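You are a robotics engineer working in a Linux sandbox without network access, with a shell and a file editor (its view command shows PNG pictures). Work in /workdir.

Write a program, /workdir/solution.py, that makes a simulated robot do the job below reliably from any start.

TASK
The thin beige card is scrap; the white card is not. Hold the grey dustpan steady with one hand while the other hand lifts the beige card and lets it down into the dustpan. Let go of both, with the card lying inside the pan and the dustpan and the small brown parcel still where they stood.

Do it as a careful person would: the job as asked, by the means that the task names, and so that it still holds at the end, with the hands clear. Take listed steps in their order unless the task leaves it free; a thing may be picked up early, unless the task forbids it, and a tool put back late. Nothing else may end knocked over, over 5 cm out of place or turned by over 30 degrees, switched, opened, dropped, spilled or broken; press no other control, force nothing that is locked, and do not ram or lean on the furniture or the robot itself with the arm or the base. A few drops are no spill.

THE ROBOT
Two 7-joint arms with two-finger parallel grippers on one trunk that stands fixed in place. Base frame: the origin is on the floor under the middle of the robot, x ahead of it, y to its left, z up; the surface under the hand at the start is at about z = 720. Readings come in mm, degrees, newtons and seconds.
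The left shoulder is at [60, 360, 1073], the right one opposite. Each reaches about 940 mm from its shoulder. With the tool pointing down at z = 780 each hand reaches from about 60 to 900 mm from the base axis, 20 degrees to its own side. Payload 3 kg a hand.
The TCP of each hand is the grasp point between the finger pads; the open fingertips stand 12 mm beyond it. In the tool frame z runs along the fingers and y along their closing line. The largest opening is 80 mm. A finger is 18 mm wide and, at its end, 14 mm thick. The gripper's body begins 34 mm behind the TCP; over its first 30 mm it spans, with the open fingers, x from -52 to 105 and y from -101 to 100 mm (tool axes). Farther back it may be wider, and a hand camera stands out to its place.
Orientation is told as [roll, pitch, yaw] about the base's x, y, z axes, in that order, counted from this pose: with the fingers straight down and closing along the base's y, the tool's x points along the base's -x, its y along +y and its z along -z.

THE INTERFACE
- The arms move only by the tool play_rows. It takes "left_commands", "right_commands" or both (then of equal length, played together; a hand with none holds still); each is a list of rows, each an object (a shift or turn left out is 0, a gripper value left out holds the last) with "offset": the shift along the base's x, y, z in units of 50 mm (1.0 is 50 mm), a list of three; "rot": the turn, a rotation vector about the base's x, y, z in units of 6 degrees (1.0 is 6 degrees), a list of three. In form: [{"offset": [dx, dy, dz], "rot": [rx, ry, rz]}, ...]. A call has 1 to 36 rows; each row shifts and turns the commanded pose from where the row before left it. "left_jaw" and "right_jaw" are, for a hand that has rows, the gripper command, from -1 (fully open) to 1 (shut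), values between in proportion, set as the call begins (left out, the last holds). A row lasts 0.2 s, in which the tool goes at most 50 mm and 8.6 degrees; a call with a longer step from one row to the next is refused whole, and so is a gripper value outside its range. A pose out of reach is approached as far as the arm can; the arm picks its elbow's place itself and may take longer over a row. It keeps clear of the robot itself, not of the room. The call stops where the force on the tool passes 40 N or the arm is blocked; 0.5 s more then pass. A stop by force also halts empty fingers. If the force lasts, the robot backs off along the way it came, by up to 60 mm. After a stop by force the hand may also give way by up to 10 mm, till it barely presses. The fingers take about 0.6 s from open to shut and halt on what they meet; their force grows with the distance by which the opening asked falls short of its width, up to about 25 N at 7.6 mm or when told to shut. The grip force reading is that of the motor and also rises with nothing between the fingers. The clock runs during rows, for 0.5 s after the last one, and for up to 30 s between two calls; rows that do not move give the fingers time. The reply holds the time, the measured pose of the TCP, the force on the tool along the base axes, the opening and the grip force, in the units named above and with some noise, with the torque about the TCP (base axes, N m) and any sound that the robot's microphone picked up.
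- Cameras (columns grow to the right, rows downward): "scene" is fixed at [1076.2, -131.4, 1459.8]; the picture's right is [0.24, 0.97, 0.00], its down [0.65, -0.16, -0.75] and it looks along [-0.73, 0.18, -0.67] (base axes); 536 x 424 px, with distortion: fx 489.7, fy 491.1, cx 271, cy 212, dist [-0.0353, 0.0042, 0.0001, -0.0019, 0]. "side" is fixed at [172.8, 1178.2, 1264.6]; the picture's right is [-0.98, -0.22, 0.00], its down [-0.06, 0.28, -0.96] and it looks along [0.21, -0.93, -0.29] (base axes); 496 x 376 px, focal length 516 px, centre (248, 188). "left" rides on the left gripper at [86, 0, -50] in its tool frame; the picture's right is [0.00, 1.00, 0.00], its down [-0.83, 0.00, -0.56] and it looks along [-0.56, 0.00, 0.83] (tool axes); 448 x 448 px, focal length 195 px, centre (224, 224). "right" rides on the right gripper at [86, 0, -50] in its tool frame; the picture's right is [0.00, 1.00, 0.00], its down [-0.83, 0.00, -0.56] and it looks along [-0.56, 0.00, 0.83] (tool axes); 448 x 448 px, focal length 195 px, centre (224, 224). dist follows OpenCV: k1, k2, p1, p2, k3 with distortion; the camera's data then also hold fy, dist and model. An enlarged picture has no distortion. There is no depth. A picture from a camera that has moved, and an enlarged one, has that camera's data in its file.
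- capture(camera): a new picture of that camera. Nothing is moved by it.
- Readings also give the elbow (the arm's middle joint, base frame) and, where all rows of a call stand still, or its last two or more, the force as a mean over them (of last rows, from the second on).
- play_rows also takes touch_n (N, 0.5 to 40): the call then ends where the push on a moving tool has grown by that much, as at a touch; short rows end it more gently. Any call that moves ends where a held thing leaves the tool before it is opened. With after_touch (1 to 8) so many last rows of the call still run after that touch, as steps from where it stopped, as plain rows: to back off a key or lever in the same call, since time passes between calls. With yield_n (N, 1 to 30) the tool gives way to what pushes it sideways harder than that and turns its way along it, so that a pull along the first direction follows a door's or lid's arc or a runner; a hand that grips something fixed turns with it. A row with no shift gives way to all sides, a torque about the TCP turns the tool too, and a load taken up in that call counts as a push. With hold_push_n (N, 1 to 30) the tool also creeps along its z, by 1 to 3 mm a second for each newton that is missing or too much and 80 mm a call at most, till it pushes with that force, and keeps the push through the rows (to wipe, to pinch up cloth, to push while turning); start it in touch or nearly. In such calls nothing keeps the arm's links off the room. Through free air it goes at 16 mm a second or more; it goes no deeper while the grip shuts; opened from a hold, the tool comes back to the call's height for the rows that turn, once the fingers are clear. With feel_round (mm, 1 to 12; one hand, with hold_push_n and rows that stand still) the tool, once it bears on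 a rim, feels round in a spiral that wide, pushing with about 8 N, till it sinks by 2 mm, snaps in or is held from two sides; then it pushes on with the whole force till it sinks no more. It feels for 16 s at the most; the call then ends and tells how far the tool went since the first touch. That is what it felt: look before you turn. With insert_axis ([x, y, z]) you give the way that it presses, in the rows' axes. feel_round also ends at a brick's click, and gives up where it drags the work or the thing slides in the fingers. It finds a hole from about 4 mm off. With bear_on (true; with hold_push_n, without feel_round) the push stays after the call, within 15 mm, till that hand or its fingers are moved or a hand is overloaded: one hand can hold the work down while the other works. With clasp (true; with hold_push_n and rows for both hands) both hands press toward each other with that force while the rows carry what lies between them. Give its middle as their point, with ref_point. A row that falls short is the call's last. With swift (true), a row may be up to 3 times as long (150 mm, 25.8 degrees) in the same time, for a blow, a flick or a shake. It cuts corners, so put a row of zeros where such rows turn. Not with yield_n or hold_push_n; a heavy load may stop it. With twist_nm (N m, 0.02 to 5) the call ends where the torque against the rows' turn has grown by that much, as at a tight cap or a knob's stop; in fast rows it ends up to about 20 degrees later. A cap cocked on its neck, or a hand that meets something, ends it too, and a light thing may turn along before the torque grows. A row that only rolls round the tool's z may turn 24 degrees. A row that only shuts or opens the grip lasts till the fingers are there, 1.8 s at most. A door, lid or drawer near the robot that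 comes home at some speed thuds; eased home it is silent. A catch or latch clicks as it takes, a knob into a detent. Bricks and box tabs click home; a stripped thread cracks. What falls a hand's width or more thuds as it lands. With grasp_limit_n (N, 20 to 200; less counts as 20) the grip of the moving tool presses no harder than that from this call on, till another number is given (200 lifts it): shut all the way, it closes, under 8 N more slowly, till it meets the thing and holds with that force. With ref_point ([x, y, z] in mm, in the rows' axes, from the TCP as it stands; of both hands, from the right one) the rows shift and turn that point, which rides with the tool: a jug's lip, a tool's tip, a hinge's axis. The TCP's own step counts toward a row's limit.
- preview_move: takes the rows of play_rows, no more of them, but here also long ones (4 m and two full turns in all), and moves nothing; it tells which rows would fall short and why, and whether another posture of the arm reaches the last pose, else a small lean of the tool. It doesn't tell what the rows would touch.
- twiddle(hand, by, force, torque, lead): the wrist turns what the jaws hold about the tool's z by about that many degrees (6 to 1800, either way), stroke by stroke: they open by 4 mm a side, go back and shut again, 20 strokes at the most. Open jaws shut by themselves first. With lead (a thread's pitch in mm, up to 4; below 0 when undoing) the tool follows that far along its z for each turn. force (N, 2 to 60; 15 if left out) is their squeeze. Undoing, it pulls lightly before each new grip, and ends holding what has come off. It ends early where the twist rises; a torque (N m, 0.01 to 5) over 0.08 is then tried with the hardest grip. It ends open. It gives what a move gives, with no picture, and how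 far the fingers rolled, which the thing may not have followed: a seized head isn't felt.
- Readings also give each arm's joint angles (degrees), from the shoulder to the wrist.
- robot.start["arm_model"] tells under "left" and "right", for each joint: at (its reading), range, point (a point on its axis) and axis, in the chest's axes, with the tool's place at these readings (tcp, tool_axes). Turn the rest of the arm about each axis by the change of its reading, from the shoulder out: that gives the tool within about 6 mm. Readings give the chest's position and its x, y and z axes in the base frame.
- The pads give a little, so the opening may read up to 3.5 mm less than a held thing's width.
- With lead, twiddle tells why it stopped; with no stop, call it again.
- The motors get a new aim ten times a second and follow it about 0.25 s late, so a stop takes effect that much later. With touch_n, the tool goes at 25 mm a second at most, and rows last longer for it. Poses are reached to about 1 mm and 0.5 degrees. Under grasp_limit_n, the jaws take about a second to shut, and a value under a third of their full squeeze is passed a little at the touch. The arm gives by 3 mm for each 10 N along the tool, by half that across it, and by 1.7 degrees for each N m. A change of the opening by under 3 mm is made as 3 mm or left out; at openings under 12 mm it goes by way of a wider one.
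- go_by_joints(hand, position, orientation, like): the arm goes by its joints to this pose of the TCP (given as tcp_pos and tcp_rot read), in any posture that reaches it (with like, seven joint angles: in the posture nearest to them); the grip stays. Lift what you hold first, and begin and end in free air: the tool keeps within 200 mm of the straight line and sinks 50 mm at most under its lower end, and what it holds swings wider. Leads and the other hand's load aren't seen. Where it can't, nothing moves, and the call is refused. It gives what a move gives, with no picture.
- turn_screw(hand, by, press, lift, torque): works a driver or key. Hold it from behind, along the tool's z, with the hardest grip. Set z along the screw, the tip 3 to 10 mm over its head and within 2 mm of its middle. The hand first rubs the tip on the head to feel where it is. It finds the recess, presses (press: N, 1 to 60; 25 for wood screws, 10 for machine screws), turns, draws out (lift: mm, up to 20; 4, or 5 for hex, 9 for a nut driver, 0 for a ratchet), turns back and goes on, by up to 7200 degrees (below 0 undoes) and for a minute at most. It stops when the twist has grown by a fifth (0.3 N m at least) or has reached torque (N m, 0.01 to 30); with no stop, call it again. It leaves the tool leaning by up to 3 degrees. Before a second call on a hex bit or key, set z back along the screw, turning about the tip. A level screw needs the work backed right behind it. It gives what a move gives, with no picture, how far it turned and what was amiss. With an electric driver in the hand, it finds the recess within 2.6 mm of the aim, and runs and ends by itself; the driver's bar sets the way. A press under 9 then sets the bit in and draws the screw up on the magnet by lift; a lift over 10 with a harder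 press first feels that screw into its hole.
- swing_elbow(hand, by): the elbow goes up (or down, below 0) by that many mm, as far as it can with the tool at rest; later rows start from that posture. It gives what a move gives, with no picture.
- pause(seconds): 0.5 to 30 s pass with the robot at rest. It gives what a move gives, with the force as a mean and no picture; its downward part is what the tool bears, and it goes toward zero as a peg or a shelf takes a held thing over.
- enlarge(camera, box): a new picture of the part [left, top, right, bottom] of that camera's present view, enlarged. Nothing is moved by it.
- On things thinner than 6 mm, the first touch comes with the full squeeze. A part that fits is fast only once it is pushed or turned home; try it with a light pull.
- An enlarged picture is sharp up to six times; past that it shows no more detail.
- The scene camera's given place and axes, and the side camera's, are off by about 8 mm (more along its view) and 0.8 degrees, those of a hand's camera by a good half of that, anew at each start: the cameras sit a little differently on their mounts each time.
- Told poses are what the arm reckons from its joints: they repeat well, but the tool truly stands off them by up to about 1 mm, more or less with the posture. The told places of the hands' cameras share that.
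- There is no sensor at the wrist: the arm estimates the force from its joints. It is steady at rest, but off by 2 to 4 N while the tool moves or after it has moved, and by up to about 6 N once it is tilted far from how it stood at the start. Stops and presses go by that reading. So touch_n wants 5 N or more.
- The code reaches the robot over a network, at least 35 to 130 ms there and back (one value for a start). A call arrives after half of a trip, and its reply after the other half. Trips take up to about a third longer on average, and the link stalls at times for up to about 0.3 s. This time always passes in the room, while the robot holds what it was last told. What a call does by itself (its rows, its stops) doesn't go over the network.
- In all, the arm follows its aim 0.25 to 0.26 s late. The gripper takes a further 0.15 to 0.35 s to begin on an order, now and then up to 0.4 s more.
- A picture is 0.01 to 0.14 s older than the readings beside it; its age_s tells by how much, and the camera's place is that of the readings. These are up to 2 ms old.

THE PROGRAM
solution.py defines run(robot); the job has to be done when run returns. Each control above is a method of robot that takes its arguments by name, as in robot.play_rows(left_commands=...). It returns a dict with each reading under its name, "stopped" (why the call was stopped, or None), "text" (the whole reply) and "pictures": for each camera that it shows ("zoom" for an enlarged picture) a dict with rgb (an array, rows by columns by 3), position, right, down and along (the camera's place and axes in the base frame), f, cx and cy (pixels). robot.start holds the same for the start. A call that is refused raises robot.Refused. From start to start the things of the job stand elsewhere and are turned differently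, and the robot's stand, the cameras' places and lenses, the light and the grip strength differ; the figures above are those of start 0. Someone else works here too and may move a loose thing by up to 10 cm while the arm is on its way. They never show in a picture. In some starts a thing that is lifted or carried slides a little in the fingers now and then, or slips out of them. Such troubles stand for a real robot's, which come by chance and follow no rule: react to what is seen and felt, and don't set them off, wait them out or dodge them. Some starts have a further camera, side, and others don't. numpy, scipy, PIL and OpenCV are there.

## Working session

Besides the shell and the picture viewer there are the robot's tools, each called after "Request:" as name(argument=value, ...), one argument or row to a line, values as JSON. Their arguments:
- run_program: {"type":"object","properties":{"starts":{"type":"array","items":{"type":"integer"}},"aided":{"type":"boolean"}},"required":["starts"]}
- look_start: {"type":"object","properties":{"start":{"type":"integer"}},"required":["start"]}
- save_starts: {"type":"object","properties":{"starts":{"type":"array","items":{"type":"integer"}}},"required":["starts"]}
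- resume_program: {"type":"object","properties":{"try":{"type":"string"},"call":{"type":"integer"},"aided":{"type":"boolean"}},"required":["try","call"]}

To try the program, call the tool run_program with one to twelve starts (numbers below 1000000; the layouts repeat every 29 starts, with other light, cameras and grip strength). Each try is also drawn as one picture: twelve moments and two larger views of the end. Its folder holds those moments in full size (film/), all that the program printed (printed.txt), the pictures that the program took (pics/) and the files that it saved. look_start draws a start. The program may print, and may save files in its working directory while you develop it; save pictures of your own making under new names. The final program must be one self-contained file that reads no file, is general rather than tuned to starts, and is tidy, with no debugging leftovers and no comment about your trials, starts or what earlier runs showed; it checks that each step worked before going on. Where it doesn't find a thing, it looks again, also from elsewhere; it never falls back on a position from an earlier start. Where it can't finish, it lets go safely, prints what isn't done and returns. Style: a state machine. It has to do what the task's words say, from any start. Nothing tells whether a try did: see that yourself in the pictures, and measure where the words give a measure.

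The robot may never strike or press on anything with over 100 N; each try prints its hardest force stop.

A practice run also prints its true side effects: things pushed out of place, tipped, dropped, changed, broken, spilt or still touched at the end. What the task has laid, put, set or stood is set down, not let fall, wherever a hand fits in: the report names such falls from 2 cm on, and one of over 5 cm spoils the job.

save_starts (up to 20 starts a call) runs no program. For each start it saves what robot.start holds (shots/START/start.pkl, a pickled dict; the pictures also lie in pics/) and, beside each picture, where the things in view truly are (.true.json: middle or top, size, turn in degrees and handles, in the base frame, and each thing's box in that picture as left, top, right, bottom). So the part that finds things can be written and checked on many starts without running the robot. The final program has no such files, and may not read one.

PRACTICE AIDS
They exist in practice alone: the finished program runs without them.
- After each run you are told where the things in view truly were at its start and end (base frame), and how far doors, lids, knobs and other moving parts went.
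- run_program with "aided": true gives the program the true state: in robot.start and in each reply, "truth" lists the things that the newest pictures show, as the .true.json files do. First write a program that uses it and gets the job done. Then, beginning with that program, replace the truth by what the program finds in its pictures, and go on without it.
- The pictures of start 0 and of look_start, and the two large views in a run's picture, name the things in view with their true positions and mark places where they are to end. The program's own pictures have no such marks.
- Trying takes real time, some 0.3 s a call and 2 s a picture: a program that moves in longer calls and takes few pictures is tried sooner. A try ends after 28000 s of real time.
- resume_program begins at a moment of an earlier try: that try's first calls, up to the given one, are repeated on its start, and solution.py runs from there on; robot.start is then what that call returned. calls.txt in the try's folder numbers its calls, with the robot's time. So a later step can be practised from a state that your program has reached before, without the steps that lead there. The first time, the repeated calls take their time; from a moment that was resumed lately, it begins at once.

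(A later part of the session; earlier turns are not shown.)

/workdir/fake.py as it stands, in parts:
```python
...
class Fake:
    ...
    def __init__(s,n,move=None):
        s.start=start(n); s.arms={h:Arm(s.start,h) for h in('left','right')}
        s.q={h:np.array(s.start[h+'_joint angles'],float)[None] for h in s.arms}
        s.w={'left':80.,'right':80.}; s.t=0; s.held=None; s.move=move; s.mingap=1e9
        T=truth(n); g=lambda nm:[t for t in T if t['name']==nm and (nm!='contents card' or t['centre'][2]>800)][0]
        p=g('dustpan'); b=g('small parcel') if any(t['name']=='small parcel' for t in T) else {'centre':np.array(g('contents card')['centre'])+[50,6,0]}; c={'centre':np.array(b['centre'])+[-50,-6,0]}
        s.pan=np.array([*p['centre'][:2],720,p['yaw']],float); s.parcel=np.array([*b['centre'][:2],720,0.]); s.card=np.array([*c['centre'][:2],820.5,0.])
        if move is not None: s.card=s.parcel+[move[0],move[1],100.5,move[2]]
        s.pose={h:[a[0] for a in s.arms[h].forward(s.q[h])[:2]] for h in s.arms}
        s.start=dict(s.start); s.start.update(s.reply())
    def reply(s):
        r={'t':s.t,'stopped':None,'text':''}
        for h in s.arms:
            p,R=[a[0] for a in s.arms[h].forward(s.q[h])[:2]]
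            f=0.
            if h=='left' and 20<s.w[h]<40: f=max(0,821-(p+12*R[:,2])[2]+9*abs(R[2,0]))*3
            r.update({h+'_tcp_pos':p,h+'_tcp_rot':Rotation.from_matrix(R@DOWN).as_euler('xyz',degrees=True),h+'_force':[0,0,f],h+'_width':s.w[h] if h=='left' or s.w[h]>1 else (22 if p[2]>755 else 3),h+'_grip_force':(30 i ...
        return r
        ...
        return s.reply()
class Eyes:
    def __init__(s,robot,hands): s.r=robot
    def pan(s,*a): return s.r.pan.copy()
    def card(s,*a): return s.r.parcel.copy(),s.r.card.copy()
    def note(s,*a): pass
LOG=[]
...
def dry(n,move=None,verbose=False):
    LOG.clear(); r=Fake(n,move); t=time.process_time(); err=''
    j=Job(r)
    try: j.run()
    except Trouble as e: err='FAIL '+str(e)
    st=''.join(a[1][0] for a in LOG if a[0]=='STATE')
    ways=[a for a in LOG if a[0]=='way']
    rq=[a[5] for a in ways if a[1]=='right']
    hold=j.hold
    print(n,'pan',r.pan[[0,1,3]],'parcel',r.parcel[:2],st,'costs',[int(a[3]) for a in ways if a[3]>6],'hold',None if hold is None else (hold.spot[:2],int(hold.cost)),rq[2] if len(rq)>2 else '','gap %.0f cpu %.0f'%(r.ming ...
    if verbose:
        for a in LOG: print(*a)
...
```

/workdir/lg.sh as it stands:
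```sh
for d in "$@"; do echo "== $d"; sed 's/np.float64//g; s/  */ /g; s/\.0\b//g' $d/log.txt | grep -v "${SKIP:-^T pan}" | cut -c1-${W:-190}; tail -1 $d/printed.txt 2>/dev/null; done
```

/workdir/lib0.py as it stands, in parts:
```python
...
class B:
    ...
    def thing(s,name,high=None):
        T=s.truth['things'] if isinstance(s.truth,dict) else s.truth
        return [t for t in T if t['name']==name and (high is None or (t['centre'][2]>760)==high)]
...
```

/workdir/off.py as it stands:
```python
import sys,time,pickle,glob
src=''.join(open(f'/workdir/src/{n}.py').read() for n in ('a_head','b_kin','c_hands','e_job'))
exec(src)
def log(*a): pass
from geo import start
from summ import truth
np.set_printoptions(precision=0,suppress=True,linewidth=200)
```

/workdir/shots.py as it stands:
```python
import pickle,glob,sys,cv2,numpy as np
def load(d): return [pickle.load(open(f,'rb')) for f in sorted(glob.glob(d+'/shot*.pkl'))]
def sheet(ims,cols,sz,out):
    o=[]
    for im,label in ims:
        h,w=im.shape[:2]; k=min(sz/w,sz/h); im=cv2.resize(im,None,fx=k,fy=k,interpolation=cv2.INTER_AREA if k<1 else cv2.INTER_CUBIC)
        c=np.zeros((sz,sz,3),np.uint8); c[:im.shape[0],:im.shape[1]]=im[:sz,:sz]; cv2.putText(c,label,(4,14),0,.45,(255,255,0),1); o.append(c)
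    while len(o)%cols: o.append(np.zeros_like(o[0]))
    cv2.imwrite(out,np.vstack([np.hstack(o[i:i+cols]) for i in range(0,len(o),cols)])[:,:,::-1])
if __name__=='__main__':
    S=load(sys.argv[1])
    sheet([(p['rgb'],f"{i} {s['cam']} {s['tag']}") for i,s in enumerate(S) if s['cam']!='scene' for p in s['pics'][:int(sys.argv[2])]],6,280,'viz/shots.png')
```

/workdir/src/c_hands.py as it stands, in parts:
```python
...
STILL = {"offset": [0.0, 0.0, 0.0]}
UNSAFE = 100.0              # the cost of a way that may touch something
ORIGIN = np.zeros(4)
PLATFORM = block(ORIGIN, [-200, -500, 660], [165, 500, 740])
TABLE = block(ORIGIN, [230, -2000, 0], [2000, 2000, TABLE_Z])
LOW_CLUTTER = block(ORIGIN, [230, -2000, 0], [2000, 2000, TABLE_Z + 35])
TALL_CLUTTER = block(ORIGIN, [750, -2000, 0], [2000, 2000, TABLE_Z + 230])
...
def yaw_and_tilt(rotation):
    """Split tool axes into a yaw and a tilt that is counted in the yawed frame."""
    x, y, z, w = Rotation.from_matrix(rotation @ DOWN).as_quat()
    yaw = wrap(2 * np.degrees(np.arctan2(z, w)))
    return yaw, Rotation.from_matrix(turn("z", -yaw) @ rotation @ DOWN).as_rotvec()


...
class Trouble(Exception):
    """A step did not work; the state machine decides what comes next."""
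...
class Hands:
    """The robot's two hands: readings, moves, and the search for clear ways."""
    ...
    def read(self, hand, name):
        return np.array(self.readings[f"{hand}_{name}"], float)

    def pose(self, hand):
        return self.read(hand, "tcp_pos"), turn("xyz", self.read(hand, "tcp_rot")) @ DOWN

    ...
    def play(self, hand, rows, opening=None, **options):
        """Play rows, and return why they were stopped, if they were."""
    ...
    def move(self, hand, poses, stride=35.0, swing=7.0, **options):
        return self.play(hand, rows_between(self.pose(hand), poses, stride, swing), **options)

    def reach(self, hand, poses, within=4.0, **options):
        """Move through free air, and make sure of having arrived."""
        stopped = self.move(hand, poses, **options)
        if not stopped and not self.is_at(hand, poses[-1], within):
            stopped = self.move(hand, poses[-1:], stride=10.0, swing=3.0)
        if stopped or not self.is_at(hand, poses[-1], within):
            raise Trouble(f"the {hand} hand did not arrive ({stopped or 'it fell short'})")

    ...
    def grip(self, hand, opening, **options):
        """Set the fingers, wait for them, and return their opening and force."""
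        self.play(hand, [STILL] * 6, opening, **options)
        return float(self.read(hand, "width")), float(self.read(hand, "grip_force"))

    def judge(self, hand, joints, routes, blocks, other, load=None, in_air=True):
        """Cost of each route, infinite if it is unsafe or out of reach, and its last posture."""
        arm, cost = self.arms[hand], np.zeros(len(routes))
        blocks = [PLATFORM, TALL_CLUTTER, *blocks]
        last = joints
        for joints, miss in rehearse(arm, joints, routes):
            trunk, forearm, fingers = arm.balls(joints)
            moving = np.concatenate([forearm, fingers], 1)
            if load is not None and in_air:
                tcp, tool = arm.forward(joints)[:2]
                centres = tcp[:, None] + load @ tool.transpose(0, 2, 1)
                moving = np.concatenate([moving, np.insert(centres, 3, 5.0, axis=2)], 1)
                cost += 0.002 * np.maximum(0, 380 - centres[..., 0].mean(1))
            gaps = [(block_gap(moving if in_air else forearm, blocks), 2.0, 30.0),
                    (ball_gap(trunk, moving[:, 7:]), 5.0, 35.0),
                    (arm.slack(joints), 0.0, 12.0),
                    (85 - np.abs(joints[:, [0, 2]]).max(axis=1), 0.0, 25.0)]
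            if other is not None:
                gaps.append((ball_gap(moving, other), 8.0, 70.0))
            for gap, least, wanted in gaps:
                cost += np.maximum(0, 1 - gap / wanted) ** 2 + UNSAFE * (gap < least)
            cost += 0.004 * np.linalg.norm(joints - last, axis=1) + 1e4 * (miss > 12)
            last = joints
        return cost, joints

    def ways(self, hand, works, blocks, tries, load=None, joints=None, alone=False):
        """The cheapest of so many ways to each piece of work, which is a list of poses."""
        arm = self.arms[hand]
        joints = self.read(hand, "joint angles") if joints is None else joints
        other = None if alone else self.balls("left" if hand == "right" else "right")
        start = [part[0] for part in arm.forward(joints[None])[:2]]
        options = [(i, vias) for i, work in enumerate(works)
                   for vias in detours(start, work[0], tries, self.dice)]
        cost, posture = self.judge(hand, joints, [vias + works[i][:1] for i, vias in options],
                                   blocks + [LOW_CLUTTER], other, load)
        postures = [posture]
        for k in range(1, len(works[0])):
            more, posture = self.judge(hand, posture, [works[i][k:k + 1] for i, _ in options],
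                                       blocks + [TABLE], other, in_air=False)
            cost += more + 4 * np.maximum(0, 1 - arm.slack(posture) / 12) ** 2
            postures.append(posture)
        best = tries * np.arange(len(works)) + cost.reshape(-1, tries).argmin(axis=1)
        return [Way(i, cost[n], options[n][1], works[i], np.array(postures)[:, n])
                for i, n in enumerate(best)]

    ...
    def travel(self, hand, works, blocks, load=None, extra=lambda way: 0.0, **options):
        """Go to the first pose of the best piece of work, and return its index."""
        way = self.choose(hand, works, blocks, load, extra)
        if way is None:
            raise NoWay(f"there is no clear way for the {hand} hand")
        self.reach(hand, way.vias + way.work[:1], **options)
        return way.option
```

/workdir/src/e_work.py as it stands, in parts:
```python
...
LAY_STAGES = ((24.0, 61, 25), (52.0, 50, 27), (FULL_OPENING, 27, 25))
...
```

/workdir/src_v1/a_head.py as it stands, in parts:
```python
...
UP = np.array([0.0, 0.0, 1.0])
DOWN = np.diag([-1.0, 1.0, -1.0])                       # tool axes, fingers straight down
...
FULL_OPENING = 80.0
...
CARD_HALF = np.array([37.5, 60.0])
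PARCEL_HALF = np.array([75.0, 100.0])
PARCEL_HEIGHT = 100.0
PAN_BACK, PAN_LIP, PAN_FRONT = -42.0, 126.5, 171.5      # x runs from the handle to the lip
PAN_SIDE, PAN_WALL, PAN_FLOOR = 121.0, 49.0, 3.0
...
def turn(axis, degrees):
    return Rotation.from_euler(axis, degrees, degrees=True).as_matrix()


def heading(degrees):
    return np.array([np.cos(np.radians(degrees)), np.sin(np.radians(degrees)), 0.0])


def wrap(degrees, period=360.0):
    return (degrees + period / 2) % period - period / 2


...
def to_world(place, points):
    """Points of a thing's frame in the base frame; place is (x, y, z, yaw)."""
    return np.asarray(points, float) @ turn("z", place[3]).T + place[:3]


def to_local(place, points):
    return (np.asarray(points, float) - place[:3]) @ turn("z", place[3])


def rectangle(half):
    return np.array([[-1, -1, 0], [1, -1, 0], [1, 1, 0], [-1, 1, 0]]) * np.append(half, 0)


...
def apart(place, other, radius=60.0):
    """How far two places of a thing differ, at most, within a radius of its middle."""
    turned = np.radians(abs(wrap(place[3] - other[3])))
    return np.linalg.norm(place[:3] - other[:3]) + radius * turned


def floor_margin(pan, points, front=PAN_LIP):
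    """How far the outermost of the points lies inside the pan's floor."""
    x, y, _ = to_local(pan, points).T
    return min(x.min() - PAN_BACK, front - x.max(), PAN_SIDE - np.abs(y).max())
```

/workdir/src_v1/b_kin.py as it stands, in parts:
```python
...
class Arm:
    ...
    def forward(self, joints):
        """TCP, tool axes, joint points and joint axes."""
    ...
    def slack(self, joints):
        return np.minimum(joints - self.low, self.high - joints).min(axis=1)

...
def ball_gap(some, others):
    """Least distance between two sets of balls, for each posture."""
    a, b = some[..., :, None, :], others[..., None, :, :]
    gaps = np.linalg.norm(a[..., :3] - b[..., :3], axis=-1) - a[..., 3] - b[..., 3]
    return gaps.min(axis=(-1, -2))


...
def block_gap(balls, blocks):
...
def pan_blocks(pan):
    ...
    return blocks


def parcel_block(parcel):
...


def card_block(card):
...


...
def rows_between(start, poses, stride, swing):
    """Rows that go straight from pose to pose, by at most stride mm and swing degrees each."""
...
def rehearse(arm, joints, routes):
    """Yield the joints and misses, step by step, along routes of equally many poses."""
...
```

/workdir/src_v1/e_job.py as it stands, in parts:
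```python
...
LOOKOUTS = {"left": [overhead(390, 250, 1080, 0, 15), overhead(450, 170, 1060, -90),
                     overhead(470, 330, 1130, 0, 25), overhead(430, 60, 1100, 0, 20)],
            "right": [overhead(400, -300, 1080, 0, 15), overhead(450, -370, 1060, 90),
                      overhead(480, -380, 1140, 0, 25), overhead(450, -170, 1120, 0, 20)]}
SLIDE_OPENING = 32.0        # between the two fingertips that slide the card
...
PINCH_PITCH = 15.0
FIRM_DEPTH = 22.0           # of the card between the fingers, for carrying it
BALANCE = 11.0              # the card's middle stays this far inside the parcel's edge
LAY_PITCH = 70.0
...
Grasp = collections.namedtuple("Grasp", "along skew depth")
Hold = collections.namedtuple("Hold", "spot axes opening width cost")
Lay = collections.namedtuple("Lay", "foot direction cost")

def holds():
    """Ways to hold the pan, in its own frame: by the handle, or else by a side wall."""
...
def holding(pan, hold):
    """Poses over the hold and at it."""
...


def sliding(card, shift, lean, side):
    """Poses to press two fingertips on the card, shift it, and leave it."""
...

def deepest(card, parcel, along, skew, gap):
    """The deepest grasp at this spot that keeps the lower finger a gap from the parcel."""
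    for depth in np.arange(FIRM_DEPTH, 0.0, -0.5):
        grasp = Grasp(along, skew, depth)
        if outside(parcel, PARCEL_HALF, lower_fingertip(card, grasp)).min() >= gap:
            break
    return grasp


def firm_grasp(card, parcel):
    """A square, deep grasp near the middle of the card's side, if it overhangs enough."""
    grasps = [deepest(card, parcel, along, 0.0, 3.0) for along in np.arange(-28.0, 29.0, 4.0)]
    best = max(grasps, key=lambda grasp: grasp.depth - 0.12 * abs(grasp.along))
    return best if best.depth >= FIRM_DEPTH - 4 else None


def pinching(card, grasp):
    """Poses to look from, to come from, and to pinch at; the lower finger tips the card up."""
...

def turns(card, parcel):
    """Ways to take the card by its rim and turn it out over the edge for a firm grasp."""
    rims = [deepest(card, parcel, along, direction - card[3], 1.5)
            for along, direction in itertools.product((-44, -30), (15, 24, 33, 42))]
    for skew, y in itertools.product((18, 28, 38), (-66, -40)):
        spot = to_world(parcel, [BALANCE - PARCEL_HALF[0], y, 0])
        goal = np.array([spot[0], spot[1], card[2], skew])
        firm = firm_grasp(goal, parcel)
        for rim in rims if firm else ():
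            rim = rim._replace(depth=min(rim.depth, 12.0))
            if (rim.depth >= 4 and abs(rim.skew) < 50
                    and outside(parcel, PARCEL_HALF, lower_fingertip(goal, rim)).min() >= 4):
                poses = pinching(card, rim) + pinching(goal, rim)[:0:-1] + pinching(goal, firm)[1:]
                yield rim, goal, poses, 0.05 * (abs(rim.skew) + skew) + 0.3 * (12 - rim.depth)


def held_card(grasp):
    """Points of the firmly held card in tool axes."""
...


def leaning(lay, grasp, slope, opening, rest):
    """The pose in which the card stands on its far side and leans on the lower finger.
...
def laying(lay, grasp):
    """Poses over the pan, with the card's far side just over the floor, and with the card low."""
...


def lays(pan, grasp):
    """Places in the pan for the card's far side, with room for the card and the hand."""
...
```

```bash
cd /workdir && cat > src/f_job.py <<'EOF'
# ---------------------------------------------------------------- the job

class Job:
    """The state machine: each state does one step, checks it, and returns the next state."""

    MOST_VISITS = 6

    def __init__(self, robot):
        self.hands = Hands(robot)
        self.eyes = Eyes(robot, self.hands)
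        self.pan = self.parcel = self.card = None   # where they were seen last
        self.hold = self.grasp = self.lay = None    # set while the pan or the card is held
        self.spoilt_holds = []
        self.way_out = {"left": [], "right": []}    # poses that lead a hand clear of its work
        self.empty_force = None
        self.doubted = False
        self.undone = ["the beige card is not in the dustpan"]

    def run(self):
        state, visits = self.survey, collections.Counter()
        while state is not None:
            visits[state] += 1
            log("STATE", state.__name__, self.hands.readings["t"])
            try:
                state = state() if visits[state] <= self.MOST_VISITS else self.give_up()
            except Trouble as trouble:
                print(f"{state.__name__}: {trouble}")
                log("TROUBLE", trouble)
                state = self.recover
        print("Not done: " + "; ".join(self.undone) if self.undone else "Done.")

    # What the states share.

    def blocks(self):
        blocks = [] if self.pan is None else pan_blocks(self.pan)
        blocks += [] if self.parcel is None else [parcel_block(self.parcel)]
        return blocks + ([] if self.card is None or self.grasp else [card_block(self.card)])

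    def lookouts(self, hand):
        """Take the hand to each of its lookouts that it can get to."""
        for lookout in LOOKOUTS[hand]:
            try:
                self.hands.travel(hand, [[lookout]], self.blocks())
                yield
            except NoWay:
                pass

    def back_out(self, hand, opening=None):
        poses, self.way_out[hand] = self.way_out[hand], []
        if poses and opening is not None:
            self.hands.grip(hand, opening)
        if poses:
            self.hands.reach(hand, poses, stride=15.0)

    def card_has_moved(self, tolerance):
        """Look at the card on the parcel anew."""
        parcel, card = self.eyes.find_parcel_and_card(self.parcel)
        if card is None:
            raise Trouble("the card is not seen on the parcel")
        moved = max(apart(card, self.card), apart(parcel, self.parcel)) > tolerance
        self.parcel, self.card = parcel, card
        return moved

    def card_seems_gone(self):
        """A last glance before touching; if it misled once, the better view is trusted."""
        self.doubted = not self.doubted and not self.eyes.still_sees("left", CARD, self.card)
        if self.doubted:
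            self.back_out("left")
            self.doubted = not self.card_has_moved(4.0)
            return True
        return False

    def feels_card(self):
        return any(self.hands.grip("left", 0)[1] > 1.12 * self.empty_force for _ in range(2))

    def feels_pan(self):
        width, force = self.hands.grip("right", 0, grasp_limit_n=20)
        return abs(width - self.hold.width) < 5 and force > 5

    def let_go_of_pan(self):
        self.back_out("right", self.hold.opening if self.hold else None)
        self.hold = None

    # Finding the things, and holding the pan.

    def survey(self):
        """See each thing from two lookouts, which also shows how the cameras sit."""
        for hand, things in (("left", (PARCEL, CARD)), ("right", (PAN,))):
            self.hands.grip(hand, FULL_OPENING)
            places = self.eyes.survey(hand, things, self.lookouts(hand))
            if places is None:
                raise Trouble(f"the {things[-1].name} is not found")
            if hand == "left":
                self.parcel, self.card = places
            else:
                self.pan, = places
        self.empty_force = max(self.hands.grip("left", 0)[1] for _ in range(2))
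        self.hands.grip("left", FULL_OPENING)
        return self.hold_pan

    def seek_pan(self):
        for _ in self.lookouts("right"):
            pan = self.eyes.find_pan("right")
            if pan is not None:
                self.pan = pan
                return self.hold_pan
        raise Trouble("the dustpan is not found")

    def crowding(self):
        """A function for the cost of the left hand's work beside a posture of the right arm."""
        hands, blocks = self.hands, self.blocks()
        card = np.append(to_world(self.parcel, [BALANCE - PARCEL_HALF[0], -50, PARCEL_HEIGHT]), 35)
        grasp = Grasp(8.0, 0.0, FIRM_DEPTH)
        taking = hands.ways("left", [pinching(card, grasp)], blocks, 40, alone=True)[0]
        places = list(lays(self.pan, grasp))
        ways = hands.ways("left", [laying(lay, grasp) for lay in places], blocks, 12,
                          joints=taking.postures[0], alone=True)
        costs = np.array([way.cost + lay.cost for way, lay in zip(ways, places)])
        at_lay = hands.balls("left", np.array([way.postures[-1] for way in ways]))
        at_parcel = hands.balls("left", taking.postures)

        def cost(joints):
            balls = hands.balls("right", joints[None])
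            gaps = np.minimum(ball_gap(balls, at_lay), ball_gap(balls, at_parcel).min())
            return (costs + UNSAFE * np.maximum(0, (65 - gaps) / 55) ** 2).min()
        return cost

    def hold_pan(self):
        hands = self.hands
        options = [hold for i, hold in enumerate(holds()) if i not in self.spoilt_holds]
        crowding = self.crowding()
        watched = self.eyes.find_pan("left", self.pan)
        hold = options[hands.travel(
            "right", [holding(self.pan, hold) for hold in options], self.blocks(),
            extra=lambda way: crowding(way.postures[-1]) + options[way.option].cost)]
        log("hold", hold.spot, yaw_and_tilt(hold.axes), "crowding", crowding(hands.read("right", "joint angles")))
        hands.grip("right", hold.opening)
        over, at = holding(self.pan, hold)
        self.way_out["right"] = [over]
        hands.reach("right", [at], stride=5.0, touch_n=8.0)
        log("crowding", crowding(hands.read("right", "joint angles")), hands.read("right", "joint angles"))
        if watched is not None and not self.eyes.still_sees("left", PAN, watched):
            pan = self.eyes.find_pan("left", self.pan)
            if pan is not None and apart(pan, watched, PAN_SIDE) > 10:
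                raise Trouble("the dustpan has moved")
        self.hold = hold
        if not self.feels_pan():
            self.let_go_of_pan()
            raise Trouble("the fingers did not close on the dustpan")
        log("grip", hands.read("right", "width"), hands.read("right", "force"))
        return self.choose_step

    # Bringing the card to where it can be taken, and taking it.

    def choose_step(self):
        if not self.feels_pan():
            self.let_go_of_pan()
            return self.seek_pan
        return self.pinch_card

    def seek_card(self):
        for _ in self.lookouts("left"):
            parcel, card = self.eyes.find_parcel_and_card(self.parcel)
            if card is not None:
                self.parcel, self.card = parcel, card
                return self.choose_step
            card = self.eyes.find_card_in(self.pan, "left")
            if card is not None:
                self.card = card
                return self.check_card
        self.undone.append("it is seen neither there nor on the parcel")
        return self.give_up

    def stroke(self, shift, leans):
        """Shift the card with two fingertips, which press just enough; False if it was gone."""
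        hands = self.hands
        works = [sliding(self.card, shift, *option) for option in itertools.product(leans, (0, 180))]
        over, (position, rotation), _, _ = works[hands.travel(
            "left", works, self.blocks(), opening=SLIDE_OPENING)]
        self.way_out["left"] = [over]
        hands.reach("left", [(position + UP * 12, rotation)], stride=15.0)
        hands.reach("left", [(position + UP * 3, rotation)], stride=2.0)
        if self.card_seems_gone():
            return
        hands.play("left", [STILL] * 2)
        free = hands.read("left", "force")[2]
        count = int(np.ceil(np.linalg.norm(shift) / 10))
        rows = rows_between((np.zeros(3), DOWN), [(shift / count, DOWN)], 1.5, 1.0)
        for _ in range(count + 40):
            push = hands.read("left", "force")[2] - free
            log(" push", round(push, 1), round(hands.pose("left")[0][2] - position[2], 1))
            if count == 0 or hands.pose("left")[0][2] < position[2] - 4:
                break
            if 1.8 <= push <= 4.8:
                hands.play("left", rows + [STILL] * 2)
                count -= 1
            else:
                hands.play("left", [{"offset": [0, 0, np.sign(push - 3) * 0.4 / 50]}] + [STILL] * 2)
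        self.way_out["left"] = [(hands.pose("left")[0] + UP * 60, rotation)]
        self.back_out("left")

    def slide_card(self):
        """Slide the card out over the parcel's near edge."""
        x, y, _ = to_local(self.parcel, self.card[:3])
        shift = [BALANCE - PARCEL_HALF[0] - x, np.clip(y, -35, -5) - y, 0]
        self.stroke(turn("z", self.parcel[3]) @ shift, (0, 15, 28))
        self.card_has_moved(0.0)
        return self.choose_step

    def go_to_pinch(self, grasp):
        """From the lookout, bring the open fingers round the card; False if it seems gone."""
        lookout, back, pinch = pinching(self.card, grasp)
        self.hands.reach("left", [back], stride=25.0)
        self.way_out["left"] = [back, lookout]
        self.hands.reach("left", [pinch], within=2.0, stride=8.0)
        return not self.card_seems_gone()

    def turn_card(self):
        """Take the card by its rim, turn it further out over the edge, and leave it there."""
        hands = self.hands
        options = list(turns(self.card, self.parcel))
        try:
            rim, goal, _, _ = options[hands.travel(
                "left", [option.poses for option in options], self.blocks(),
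                extra=lambda way: options[way.option].cost, opening=FULL_OPENING)]
        except NoWay:
            return self.slide_card
        if self.card_has_moved(10.0):
            return self.choose_step
        rim = deepest(self.card, self.parcel, rim.along, rim.skew, RIM_GAP, RIM_DEPTH)
        if self.go_to_pinch(rim):
            log("rim", rim, hands.grip("left", 0), self.empty_force)
            lookout, (back, rotation), release = pinching(goal, rim)
            self.way_out["left"] = [(back - 10 * rotation[:, 2], rotation), lookout]
            hands.reach("left", [release], within=2.0, stride=8.0, swing=4.0)
            self.back_out("left", FULL_OPENING)
            self.card_has_moved(0.0)
            log("goal", goal, self.card)
        return self.choose_step

    def pinch_card(self):
        """Take the card firmly and lift it, if it overhangs enough for that."""
        hands = self.hands
        grasp = firm_grasp(self.card, self.parcel)
        try:
            hands.travel("left", [pinching(self.card, grasp)] if grasp else [], self.blocks(),
                         opening=FULL_OPENING)
        except NoWay:
            return self.turn_card
        moved = self.card_has_moved(10.0)
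        grasp = firm_grasp(self.card, self.parcel)
        if moved or grasp is None or not self.go_to_pinch(grasp):
            return self.choose_step
        felt = self.feels_card()
        log("firm", grasp, felt, hands.read("left", "grip_force"), self.empty_force)
        self.grasp, self.way_out["left"] = grasp, []
        hands.reach("left", lifting(self.card, grasp)[1:], stride=20.0)
        if not felt and self.eyes.still_sees("left", CARD, self.card):
            self.grasp = None
            raise Trouble("the card was not picked up")
        return self.carry_card

    # Letting the card down into the pan.

    def carry_card(self):
        options = list(lays(self.pan, self.grasp))
        self.lay = options[self.hands.travel(
            "left", [laying(lay, self.grasp) for lay in options], self.blocks(),
            held_card(self.grasp), lambda way: options[way.option].cost)]
        log("lay", to_local(self.pan, self.lay.foot), self.lay.direction, self.hands.read("left", "grip_force"))
        self.eyes.note("carried")
        return self.lay_card

    def lay_card(self):
        """Stand the card on its far side, then lower its near side on the lower finger."""
        hands, lay, grasp = self.hands, self.lay, self.grasp
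        _, (position, rotation), _, clear = laying(lay, grasp)
        hands.reach("left", [(position + UP * 12, rotation)], stride=15.0)
        log("down", hands.move("left", [(position, rotation)], stride=2.0, touch_n=5.0))
        self.eyes.note("down")
        self.grasp, self.way_out["left"] = None, [(clear[0] + UP * 110, rotation)]
        for stage in LAY_STAGES:
            hands.grip("left", stage[0])
            self.eyes.note("open")
            hands.reach("left", [leaning(lay, grasp, *stage)], stride=4.0)
        self.eyes.note("low")
        hands.reach("left", [clear], stride=3.0)
        self.eyes.note("off")
        self.back_out("left")
        self.card = self.eyes.find_card_in(self.pan, "left")
        return self.seek_card if self.card is None else self.check_card

    def check_card(self):
        """If the card is not wholly on the pan's floor, slide it further in."""
        corners = to_world(self.card, rectangle(CARD_HALF))
        log("RESULT margin", floor_margin(self.pan, corners))
        if floor_margin(self.pan, corners) > -2:
            self.undone = []
            return self.let_go
        self.undone = ["the beige card is not wholly inside the dustpan"]
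        shift = to_world(self.pan, [(PAN_BACK + PAN_LIP) / 2, 0, 0]) - self.card[:3]
        self.stroke(shift * [1, 1, 0], (-15, 0, 15))
        self.card = self.eyes.find_card_in(self.pan, "left")
        return self.seek_card if self.card is None else self.check_card

    def let_go(self):
        """Open both hands, take them clear, and see that the pan has stayed."""
        self.back_out("left", FULL_OPENING)
        self.let_go_of_pan()
        for hand in ("left", "right"):
            next(self.lookouts(hand), None)
        if self.pan is not None and not self.eyes.still_sees("right", PAN, self.pan):
            pan = self.eyes.find_pan("right", self.pan)
            if pan is None or apart(pan, self.pan, PAN_SIDE) > 30:
                self.undone.append("the dustpan is not seen where it stood")
        self.eyes.note("end")
        return None

    # When something has gone wrong.

    def recover(self):
        """Keep a card that is still held; else take the hands clear and look anew."""
        if self.grasp and self.feels_card():
            return self.carry_card
        self.grasp = None
        self.back_out("left", FULL_OPENING)
        if self.hold:
            return self.seek_card
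        self.let_go_of_pan()
        return self.survey if self.empty_force is None else self.seek_pan

    def give_up(self):
        """Put a held card back on the parcel, and let go."""
        try:
            if self.grasp:
                poses = lifting(self.card, self.grasp)[::-1]
                self.hands.travel("left", [poses], self.blocks(), held_card(self.grasp))
                self.hands.reach("left", poses[1:], stride=10.0)
                self.way_out["left"] = pinching(self.card, self.grasp)[1::-1]
                self.grasp = None
            self.let_go()
        except Trouble as trouble:
            self.undone.append(f"the hands are not clear, as {trouble}")
        return None


def run(robot):
    Job(robot).run()
EOF
python3 - <<'EOF'
s=open('src/e_work.py').read()
s=s.replace('''def deepest(card, parcel, along, skew, gap):
    """The deepest grasp at this spot that keeps the lower finger a gap from the parcel."""
    for depth in np.arange(FIRM_DEPTH, 0.0, -0.5):''','''def deepest(card, parcel, along, skew, gap, most):
    """The deepest grasp at this spot that keeps the lower finger a gap from the parcel."""
    for depth in np.arange(most, 0.0, -0.5):''')
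s=s.replace('''    grasps = [deepest(card, parcel, along, 0.0, 3.0) for along in np.arange(-28.0, 29.0, 4.0)]''','''    grasps = [deepest(card, parcel, along, 0.0, FIRM_GAP, FIRM_DEPTH)
              for along in np.arange(-28.0, 29.0, 4.0)]''')
s=s.replace("direction - card[3], 1.5)","direction - card[3], RIM_GAP, RIM_DEPTH)")
s=s.replace("""            rim = rim._replace(depth=min(rim.depth, 12.0))
""","")
s=s.replace("yield rim, goal, poses, 0.05 * (abs(rim.skew) + skew) + 0.3 * (12 - rim.depth)","""yield Turn(rim, goal, poses,
                           0.05 * (abs(rim.skew) + skew) + 0.3 * (RIM_DEPTH - rim.depth))""")
s=s.replace('''FIRM_DEPTH = 22.0           # of the card between the fingers, for carrying it
''','''RIM_DEPTH, FIRM_DEPTH = 12.0, 22.0      # of the card between the fingers, to turn and to carry it
RIM_GAP, FIRM_GAP = 1.5, 3.0            # between the lower finger and the parcel
''')
s=s.replace('''Lay = collections''','''Turn = collections.namedtuple("Turn", "rim goal poses cost")
Lay = collections''')
s=s.replace('''def turns(card''','''def lifting(card, grasp):
    """Poses from the pinch up and away from the parcel."""
    position, rotation = pinching(card, grasp)[-1]
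    return [(position + shift, rotation) for shift in (0, UP * 25, UP * 70 - 50 * heading(90))]


def turns(card''')
open('src/e_work.py','w').write(s)
EOF
rm src/e_job.py; cat > src/d_truth.py <<'EOF'

_log=open('log.txt','w',buffering=1)
np.set_printoptions(precision=1,suppress=True,linewidth=200)
def log(*a): print(*a,file=_log)
import pickle
Thing=collections.namedtuple('Thing','name lo hi')
PAN=Thing('dustpan',[-171,-121,0],[171,121,50]); PARCEL=Thing('small parcel',[-75,-100,70],[75,100,100]); CARD=Thing('contents card',[-37,-60,0],[37,60,0])
class Eyes:
    def __init__(s,robot,hands): s.robot=robot; s.hands=hands; s.known={}; s.n=0; s.take(robot.start)
    def take(s,r):
        T=r['truth']['things'] if isinstance(r['truth'],dict) else r['truth']; s.fresh=[]
        for t in T:
            n=t['name']
            if n=='contents card' and abs(t['yaw']+104)<2 and t['centre'][2]==720 and t['centre'][0]>600 and t['centre'][1]>300: continue
            if n in('contents card','dustpan','small parcel'): s.known[n]=t; s.fresh.append(n)
    def place(s,th):
        t=s.known[th.name]
        if th is PAN:
            yaw=np.degrees(np.arctan2(t['centre'][1]-t['handles'][0][1],t['centre'][0]-t['handles'][0][0]))
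            return np.array([*t['centre'][:2],720,(yaw+t['yaw'])/2])
        return np.array([*t['centre'][:2],720 if th is PARCEL else t['centre'][2]+.5,wrap(t['yaw']+90,180)])
    def shot(s,cam,tag,things=()):
        r=s.robot.capture(camera=cam); s.take(r); p=r['pictures'][cam]; pics=[p]
        if things:
            P=np.vstack([to_world(s.place(t),list(itertools.product(*zip(t.lo,t.hi)))) for t in things])
            d=P-p['position']; z=np.maximum(d@p['along'],10); u=np.c_[p['f']*(d@p['right'])/z+p['cx'],p['f']*(d@p['down'])/z+p['cy']]
            lo,hi=np.clip(u.min(0)-12,0,448),np.clip(u.max(0)+12,0,448); h=max((hi-lo).max()/2,38); u=np.clip((lo+hi)/2,h,448-h)
            pics.append(s.robot.enlarge(camera=cam,box=[int(u[0]-h),int(u[1]-h),int(u[0]+h),int(u[1]+h)])['pictures']['zoom'])
        s.n+=1
        pickle.dump(dict(cam=cam,tag=tag,pics=pics,truth=dict(s.known),fresh=s.fresh,readings={k:v for k,v in s.hands.readings.items() if k.startswith(('left_','right_'))}),open(f'shot{s.n:02d}.pkl','wb'))
    def survey(s,hand,things,lookouts):
        for _ in zip(range(2),lookouts): s.shot(hand,'survey',things)
        return [s.place(t) for t in things]
    def find_pan(s,hand,near=None):
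        s.shot(hand,'pan',[PAN]); return s.place(PAN)
    def find_parcel_and_card(s,near=None):
        s.shot('left','card',[PARCEL,CARD]); c=s.known['contents card']; b=s.known['small parcel']
        log('T card',c['centre'],c['yaw'],c['tilt'],b['centre'],b['yaw'])
        return s.place(PARCEL),(s.place(CARD) if c['centre'][2]>800 else None)
    def find_card_in(s,pan,hand):
        s.shot(hand,'inpan',[CARD]); c=s.place(CARD)
        return c if floor_margin(pan,c[None,:3],PAN_FRONT)>0 else None
    def still_sees(s,hand,thing,place):
        s.shot(hand,'still '+thing.name,[thing]); return apart(s.place(thing),place)<5
    def note(s,tag):
        s.shot('left',tag)
        if 'contents card' not in s.fresh: s.shot('scene',tag)
        c=s.known['contents card']; p,R=s.hands.pose('left'); t=s.known['dustpan']
        log('T',tag,'contents card' in s.fresh,c['centre'],c['yaw'],c['tilt'],c['foot_top_z'],'in tool',R.T@(c['centre']-p),'pan',t['centre'],t['yaw'],t['tilt'])


EOF
echo 'cat src/a_head.py src/b_kin.py src/c_hands.py src/d_truth.py src/e_work.py src/f_job.py > solution.py' > build.sh
sed -i "s/'c_hands','e_job'/'c_hands','e_work','f_job'/" off.py
python3 - <<'EOF'
s=open('fake.py').read()
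a=s.index("class Eyes:"); b=s.index("LOG=[]")
s=s[:a]+'''class T_: pass
PAN,PARCEL,CARD=T_(),T_(),T_()
class Eyes:
    def __init__(s,robot,hands): s.r=robot
    def survey(s,hand,things,lookouts):
        for _ in zip(range(2),lookouts): pass
        return [s.r.pan.copy()] if hand=='right' else s.find_parcel_and_card()
    def find_pan(s,*a): return s.r.pan.copy()
    def find_parcel_and_card(s,*a): return s.r.parcel.copy(),(s.r.card.copy() if s.r.card[2]>800 else None)
    def find_card_in(s,pan,h): return s.r.card.copy()
    def still_sees(s,*a): return True
    def note(s,*a): pass
'''+s[b:]
s=s.replace("st=''.join(a[1][0] for a in LOG if a[0]=='STATE')","st=''.join(a[1][0] for a in LOG if a[0]=='STATE'); err+=' '.join(j.undone)")
s=s.replace("hold=j.hold","hold=[a for a in LOG if a[0]=='hold'][-1]")
s=s.replace("None if hold is None else (hold.spot[:2],int(hold.cost))","hold[1][:2],int(hold[2][0]),int(hold[2][1][1]*57.3),[int(a[1]) for a in LOG if a[0]=='crowding']")
s=s.replace("LOG=[]","LOG=[]\nimport builtins\ndef print(*a,**k):\n    if a[0]!='Done.': builtins.print(*a,**k)")
s=s.replace("if h=='left' and 20<s.w[h]<40","if h=='left' and 30<s.w[h]<34")
s=s.replace("(30 if s.held is not None else 20)*(s.w[h]<1)","(30 if s.held is not None and h=='left' else 20)*(s.w[h]<1)")
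open('fake.py','w').write(s)
EOF
export OMP_NUM_THREADS=1; (python3 fake.py 0 6 7 8 11 14 21 > /tmp/f1.txt 2>&1 &) ; python3 fake.py 15 16 17 23 28 10 18 22 > /tmp/f2.txt 2>&1; sleep 5; cat /tmp/f1.txt /tmp/f2.txt | sed 's/  */ /g; s/\. / /g; s/\.\]/]/g' | cut -c1-220
```

```text
0 pan [ 449 -194 2] parcel [450 300] shcptcpclcl costs [6, 9] hold [-135, 0] -180 28 [4] [ 23 12 8 161 -140 23 -12] gap 29 cpu 15 
6 pan [ 501 -227 -12] parcel [500 250] shcptcpclcl costs [22, 8] hold [-135, 0] 0 -28 [3] [ 78 32 -29 168 22 -30 46] gap 26 cpu 15 
carry_card: there is no clear way for the left hand
carry_card: there is no clear way for the left hand
carry_card: there is no clear way for the left hand
carry_card: there is no clear way for the left hand
carry_card: there is no clear way for the left hand
carry_card: there is no clear way for the left hand
Not done: the beige card is not in the dustpan; the hands are not clear, as there is no clear way for the left hand
7 pan [ 441 -291 -4] parcel [450 200] shcptcptcpcrcrcrcrcrcrc costs [23] hold [-135, 0] -180 28 [12] [ 12 9 5 167 -154 25 -5] gap 4 cpu 191 the beige card is not in the dustpan the hands are not clear, as there is no cle
8 pan [ 458 -187 7] parcel [450 300] shcptcpclcl costs [] hold [-135, 0] -180 28 [3] [ 23 13 6 160 -148 22 -11] gap 25 cpu 15 
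11 pan [ 460 -252 5] parcel [450 200] shcptcpclcl costs [11] hold [-135, 0] -180 28 [6] [ 15 11 4 163 -161 23 -5] gap 41 cpu 15 
14 pan [ 498 -228 -10] parcel [500 250] shcptcpclcl costs [12] hold [-135, 0] -180 28 [14] [ 19 15 6 155 -128 22 -19] gap 36 cpu 14 
21 pan [ 410 -252 -94] parcel [450 250] shcptcpclcl costs [19, 7] hold [100, 121.0] 0 45 [44] [ -8 34 -4 130 69 51 21] gap 9 cpu 16 
15 pan [ 436 -229 -10] parcel [450 250] shcptcpclcl costs [11, 7] hold [-135, 0] -180 28 [15] [ 48 12 -14 162 -129 22 -7] gap 37 cpu 15 
16 pan [ 485 -246 -2] parcel [500 200] shcptcpclcl costs [] hold [-135, 0] -180 28 [5] [ 10 13 10 159 -146 22 -13] gap 46 cpu 15 
17 pan [ 519 -254 1] parcel [500 250] shcptcpclcl costs [] hold [-135, 0] -180 28 [11] [ 13 15 3 154 -155 18 -11] gap 48 cpu 15 
23 pan [ 488 -191 -3] parcel [500 300] shcptcpclcl costs [9] hold [-135, 0] 0 0 [5] [ 27 14 1 163 -10 2 42] gap 42 cpu 15 
28 pan [ 451 -257 -2] parcel [450 250] shcptcpclcl costs [20] hold [-135, 0] -180 15 [17] [ 17 14 -1 158 -144 7 -18] gap 28 cpu 14 
10 pan [ 467 -266 -85] parcel [450 300] shcptcpclcl costs [21, 7] hold [100, -121.0] 0 45 [22] [ -9 24 -9 152 66 50 3] gap 26 cpu 15 
18 pan [ 453 -165 83] parcel [500 200] shcptcpclcl costs [] hold [-135, 0] 0 0 [1] [ 20 17 -7 156 18 7 -87] gap 52 cpu 13 
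carry_card: there is no clear way for the left hand
carry_card: there is no clear way for the left hand
carry_card: there is no clear way for the left hand
carry_card: there is no clear way for the left hand
carry_card: there is no clear way for the left hand
carry_card: there is no clear way for the left hand
Not done: the beige card is not in the dustpan
22 pan [ 394 -401 76] parcel [400 300] shcptcpcrcrcrcrcrcrc costs [18] hold [-135, 0] 0 -15 [1] [ 1 17 -26 155 62 25 -160] gap 234 cpu 182 the beige card is not in the dustpan
```

```bash
cd /workdir && cat > diag.py <<'EOF'
exec(open('fake.py').read().split("if __name__")[0])
def explain(H,hand,way,blocks,load=None):
    arm=H.arms[hand]; other=H.balls('left' if hand=='right' else 'right'); out=[]
    q=H.read(hand,'joint angles'); bl=[PLATFORM,TALL_CLUTTER,*blocks]
    for k,route in enumerate([way.vias+way.work[:1]]+[[w] for w in way.work[1:]]):
        for i,(q,miss) in enumerate(rehearse(arm,q,[route])):
            tr,fo,fi=arm.balls(q); mv=np.concatenate([fo,fi],1)
            if load is not None and k==0:
                tcp,tool=arm.forward(q)[:2]; mv=np.concatenate([mv,np.insert(tcp[:,None]+load@tool.transpose(0,2,1),3,5.,axis=2)],1)
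            B=bl+[LOW_CLUTTER if k==0 else TABLE]
            g=[block_gap(mv if k==0 else fo,[b])[0] for b in B]
            v=dict(block=(min(g),2),self=(ball_gap(tr,mv[:,7:])[0],5),j13=(85-abs(q[0,[0,2]]).max(),0),other=(ball_gap(mv,other)[0],8),miss=(12-miss[0],0))
            out+=[f'{k}.{i}:{n}{np.argmin(g) if n=="block" else ""}={a:.0f}' for n,(a,b) in v.items() if a<b]
    return ' '.join(out[:3]+['..']+out[-2:])
if __name__=='__main__':
    r=Fake(int(sys.argv[1])); j=Job(r); st=j.survey
    while st!=j.carry_card: st=st()
    H=j.hands; print(j.grasp,j.card,H.read('left','joint angles'),H.read('right','joint angles'))
    O=list(lays(j.pan,j.grasp))
    for w in sorted(H.ways('left',[laying(l,j.grasp) for l in O],j.blocks(),60,held_card(j.grasp)),key=lambda w:w.cost)[:6]:
        print(int(O[w.option].direction),to_local(j.pan,O[w.option].foot)[:2],int(w.cost),w.postures[-1],explain(H,'left',w,j.blocks(),held_card(j.grasp)))
EOF
export OMP_NUM_THREADS=1; (python3 diag.py 7 > /tmp/f1.txt 2>&1 &) ; python3 diag.py 22 > /tmp/f2.txt 2>&1; sleep 8; cat /tmp/f1.txt /tmp/f2.txt | sed 's/  */ /g; s/\. / /g; s/\.\]/]/g; s/np.float64//g' | cut -c1-220
```

```text
Grasp(along=(8.0), skew=0.0, depth=(22.0)) [386 134 820 18] [-34 -29 103 154 -75 49 66] [ 9 9 8 168 -154 25 -6]
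281 [ 50 -50] 420 [ 21 78 51 71 -64 39 -87] 0.0:j13=-8 . 0.0:j13=-8
266 [ 40 -80] 430 [ 25 87 60 58 -63 48 -110] 0.0:j13=-1 . 0.0:j13=-1
191 [10 10] 482 [ 42 89 43 23 -26 82 -205] 0.0:j13=-9 . 0.0:j13=-9
281 [ 50 -60] 522 [ 22 81 54 68 -67 42 -87] 0.0:j13=-10 . 0.0:j13=-10
71 [50 60] 7821 [ 55 85 22 26 -37 86 49] 0.0:j13=-4 0.18:other=5 1.0:other=-6 . 2.0:other=-9 3.0:other=-22
86 [40 60] 68154 [ 63 81 -11 30 -0 84 56] 0.15:other=1 1.0:other=-14 1.1:other=-11 . 3.0:other=-18 3.0:miss=-9
Grasp(along=(12.0), skew=0.0, depth=(22.0)) [336 234 820 38] [ 88 2 -17 161 -68 81 73] [ 2 17 -27 155 62 26 -161]
346 [ 40 -80] 215 [ 61 71 5 55 -28 44 -23] 0.0:j13=-1 . 0.0:j13=-1
256 [ 20 -10] 219 [ 34 74 40 66 -35 38 -123] ..
346 [ 40 -60] 226 [ 67 67 -3 62 -20 40 -24] ..
361 [ 50 -80] 245 [ 68 76 -5 45 -17 53 -13] ..
271 [ 10 -30] 323 [ 46 69 23 66 -18 32 -114] 0.0:j13=-0 . 0.0:j13=-0
256 [0 0] 436 [ 45 71 27 64 -16 36 -130] 0.0:j13=-1 . 0.0:j13=-1
```

```bash
cd /workdir && python3 - <<'EOF'
s=open('src/c_hands.py').read()
s=s.replace("UNSAFE = 100.0 ","UNSAFE = 1000.0")
s=s.replace("""                    (arm.slack(joints), 0.0, 12.0),
                    (85 - np.abs(joints[:, [0, 2]]).max(axis=1), 0.0, 25.0)]""","""                    (arm.slack(joints), 0.0, 12.0),
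                    (100 - np.abs(joints[:, [0, 2]]).max(axis=1), -np.inf, 40.0)]""")
s=s.replace("+ 1e4 * (miss > 12)","+ UNSAFE * (miss > 12)")
s=s.replace("cost += more + 4 * np.maximum(0, 1 - arm.slack(posture) / 12) ** 2","cost += more + 16 * np.maximum(0, 1 - arm.slack(posture) / 10) ** 2")
s=s.replace('"""Cost of each route, infinite if it is unsafe or out of reach, and its last posture."""','"""The cost of each route, and the posture at its end."""')
open('src/c_hands.py','w').write(s)
s=open('src/f_job.py').read()
s=s.replace("(costs + UNSAFE * np.maximum(0, (65 - gaps) / 55) ** 2).min()","(costs + 100 * np.maximum(0, (65 - gaps) / 55) ** 2).min()")
open('src/f_job.py','w').write(s)
s=open('fake.py').read()
s=s.replace("rq[2] if len(rq)>2 else ''","rq[2] if len(rq)>2 else '',[int(H) for H in r.odd]").replace("s.mingap=1e9","s.mingap=1e9; s.odd=[0,0]").replace("                s.t+=.2","                s.t+=.2; s.odd=np.maximum(s.odd,[abs(s.q[a][0,[0,2]]).max() for a in s.arms])")
open('fake.py','w').write(s)
EOF
cat > dry.sh <<'EOF'
export OMP_NUM_THREADS=1; python3 fake.py $1 > /tmp/f1.txt 2>&1 & python3 fake.py $2 > /tmp/f2.txt 2>&1; wait; cat /tmp/f1.txt /tmp/f2.txt | sed 's/  */ /g; s/\. / /g; s/\.\]/]/g' | cut -c1-200
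EOF
sh dry.sh "0 6 7 8 11 14 21 5 9" "15 16 28 10 22 24 27 20 26"
```

```text
0 pan [ 449 -194 2] parcel [450 300] shcptcpclcl costs [6, 8] hold [-135, 0] -180 28 [4] [ 23 12 8 161 -140 23 -12] [72, 31] gap 21 cpu 15 
6 pan [ 501 -227 -12] parcel [500 250] shcptcpclcl costs [27, 57] hold [-135, 0] 0 -28 [3] [ 78 32 -29 168 22 -30 46] [63, 139] gap 26 cpu 14 
7 pan [ 441 -291 -4] parcel [450 200] shcptcpclcl costs [24, 11, 12] hold [-135, 0] -180 28 [11] [ 12 9 5 167 -154 25 -5] [124, 42] gap 4 cpu 14 
8 pan [ 458 -187 7] parcel [450 300] shcptcpclcl costs [] hold [-135, 0] -180 28 [3] [ 23 13 6 160 -148 22 -11] [55, 25] gap 25 cpu 14 
11 pan [ 460 -252 5] parcel [450 200] shcptcpclcl costs [11] hold [-135, 0] -180 15 [17] [ 14 15 0 156 -155 6 -16] [87, 52] gap 37 cpu 14 
14 pan [ 498 -228 -10] parcel [500 250] shcptcpclcl costs [12] hold [-135, 0] -180 28 [14] [ 19 15 6 155 -128 22 -19] [61, 24] gap 36 cpu 14 
21 pan [ 410 -252 -94] parcel [450 250] shcptcpclcl costs [19, 22] hold [100, 121.0] 0 45 [44] [ -8 34 -4 130 69 51 21] [122, 14] gap 9 cpu 13 
5 pan [ 384 -327 73] parcel [400 200] shcptcpclcl costs [32] hold [-135, 0] 0 -28 [2] [ 23 18 -44 159 80 41 -169] [116, 55] gap 75 cpu 13 
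9 pan [ 380 -388 111] parcel [400 300] shcptcpclcl costs [] hold [-135, 0] 0 -15 [1] [ 0 21 -21 145 39 31 -167] [65, 31] gap 36 cpu 15 
15 pan [ 436 -229 -10] parcel [450 250] shcptcpclcl costs [11] hold [-135, 0] -180 28 [15] [ 16 11 15 164 -127 26 -13] [75, 21] gap 37 cpu 14 
16 pan [ 485 -246 -2] parcel [500 200] shcptcpclcl costs [] hold [-135, 0] -180 28 [5] [ 10 13 10 159 -146 22 -13] [58, 17] gap 46 cpu 14 
28 pan [ 451 -257 -2] parcel [450 250] shcptcpclcl costs [20, 25] hold [-135, 0] -180 15 [17] [ 17 14 -1 158 -144 7 -18] [130, 32] gap 28 cpu 14 
10 pan [ 467 -266 -85] parcel [450 300] shcptcpclcl costs [19, 27] hold [100, -121.0] 0 45 [22] [ -9 24 -9 152 66 50 3] [126, 15] gap 26 cpu 14 
22 pan [ 394 -401 76] parcel [400 300] shcptcpclcl costs [11] hold [-135, 0] 0 -15 [1] [ 1 17 -26 155 62 25 -160] [88, 38] gap 30 cpu 15 
24 pan [ 385 -291 71] parcel [400 250] shcptcpclcl costs [] hold [-135, 0] 0 -28 [1] [ 29 16 -43 162 87 38 -168] [79, 51] gap 67 cpu 13 
27 pan [ 374 -364 68] parcel [400 250] shcptcpclcl costs [] hold [-135, 0] 0 -28 [1] [ 18 18 -46 160 79 42 -171] [59, 59] gap 72 cpu 14 
20 pan [ 435 -314 98] parcel [450 300] shcptcpclcl costs [] hold [-135, 0] 0 -15 [1] [ 10 21 -21 146 51 29 -155] [60, 31] gap 27 cpu 14 
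26 pan [ 430 -335 80] parcel [450 200] shcptcpclcl costs [] hold [-135, 0] 0 -15 [1] [ 6 18 -20 153 63 24 -153] [58, 28] gap 30 cpu 14 
```

```bash
cd /workdir && cat > e6.py <<'EOF'
exec(open('fake.py').read().split("if __name__")[0])
r=Fake(int(sys.argv[1])); old=r.play_rows; last=[np.zeros(7)]
def pr(**k):
    x=old(**k)
    if 'left_commands' in k and np.abs(x['left_joint angles']-last[0]).max()>3:
        last[0]=x['left_joint angles']; print([a[1] for a in LOG if a[0]=='STATE'][-1][:6],len(k['left_commands']),x['left_tcp_pos'],x['left_tcp_rot'],x['left_joint angles'])
    return x
r.play_rows=pr
Job(r).run()
EOF
python3 e6.py 28 | sed 's/  */ /g; s/\. / /g; s/\.\]/]/g' | head -14; python3 - <<'EOF'
from shots import *
np.set_printoptions(precision=0,suppress=True,linewidth=200)
for s in load('runs/010_start28'):
    r=s['readings']
    if s['cam']=='left': print(s['tag'],*[np.array(r[k]).astype(int) for k in('left_tcp_pos','left_tcp_rot','left_joint angles')])
EOF
```

```text
survey 6 [ 575 116 1028] [ 0 -0 -0] [ 20 6 5 117 -1 56 26]
survey 9 [ 390 250 1080] [-0 15 0] [ 17 -27 -0 142 4 79 15]
survey 15 [ 450 170 1060] [ 0 0 -90] [ 33 -19 -7 141 -3 58 -62]
turn_c 10 [363 134 950] [ 45 0 -66] [ 22 -21 27 163 -63 38 35]
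turn_c 5 [344 192 850] [ 75 -0 -66] [ 18 17 42 163 -96 86 84]
turn_c 3 [366 201 850] [ 75 -0 -66] [ 16 16 40 163 -101 84 84]
turn_c 9 [367 133 850] [ 75 -0 -48] [ 22 28 41 143 -80 96 79]
turn_c 11 [384 68 950] [ 45 -0 -48] [ 4 -3 52 144 -52 59 44]
pinch_ 6 [352 118 939] [ 45 0 -72] [ 7 -23 44 164 -61 29 33]
pinch_ 5 [326 173 839] [ 75 -0 -72] [ 4 29 58 164 -104 99 85]
pinch_ 5 [362 184 839] [ 75 0 -72] [ -1 27 55 164 -111 95 82]
pinch_ 6 [362 134 909] [ 75 0 -72] [ -9 6 72 161 -95 78 72]
carry_ 25 [ 497 -316 844] [ 20 -0 178] [ 18 79 65 67 -64 52 -105]
lay_ca 3 [ 497 -316 800] [ 20 -0 178] [ 20 82 63 65 -65 50 -105]
card [ 389  250 1079] [ 0 15  0] [ 16 -26   0 142   4  79  14]
card [ 450  169 1060] [  0   0 -89] [ 32 -18  -6 140  -2  58 -62]
pan [ 450  169 1060] [  0   0 -89] [ 32 -18  -6 140  -2  58 -62]
card [362 134 950] [ 45   0 -66] [ 23 -20  25 163 -63  38  35]
card [366 201 850] [ 75   0 -65] [ 20  15  35 162 -99  82  83]
pinched [365 201 850] [ 75   0 -65] [ 20  15  35 162 -99  82  83]
turned [366 133 849] [ 75   0 -48] [ 26  26  36 143 -78  93  78]
card [385  66 950] [ 45   0 -48] [ 13  -2  42 143 -52  59  44]
card [351 129 938] [ 45   0 -71] [ 12 -22  37 165 -65  30  35]
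card [361 195 838] [ 74   0 -72] [  15   18   39  164 -107   85   85]
pinched [361 195 838] [ 75   0 -72] [  16   19   39  164 -107   86   85]
```

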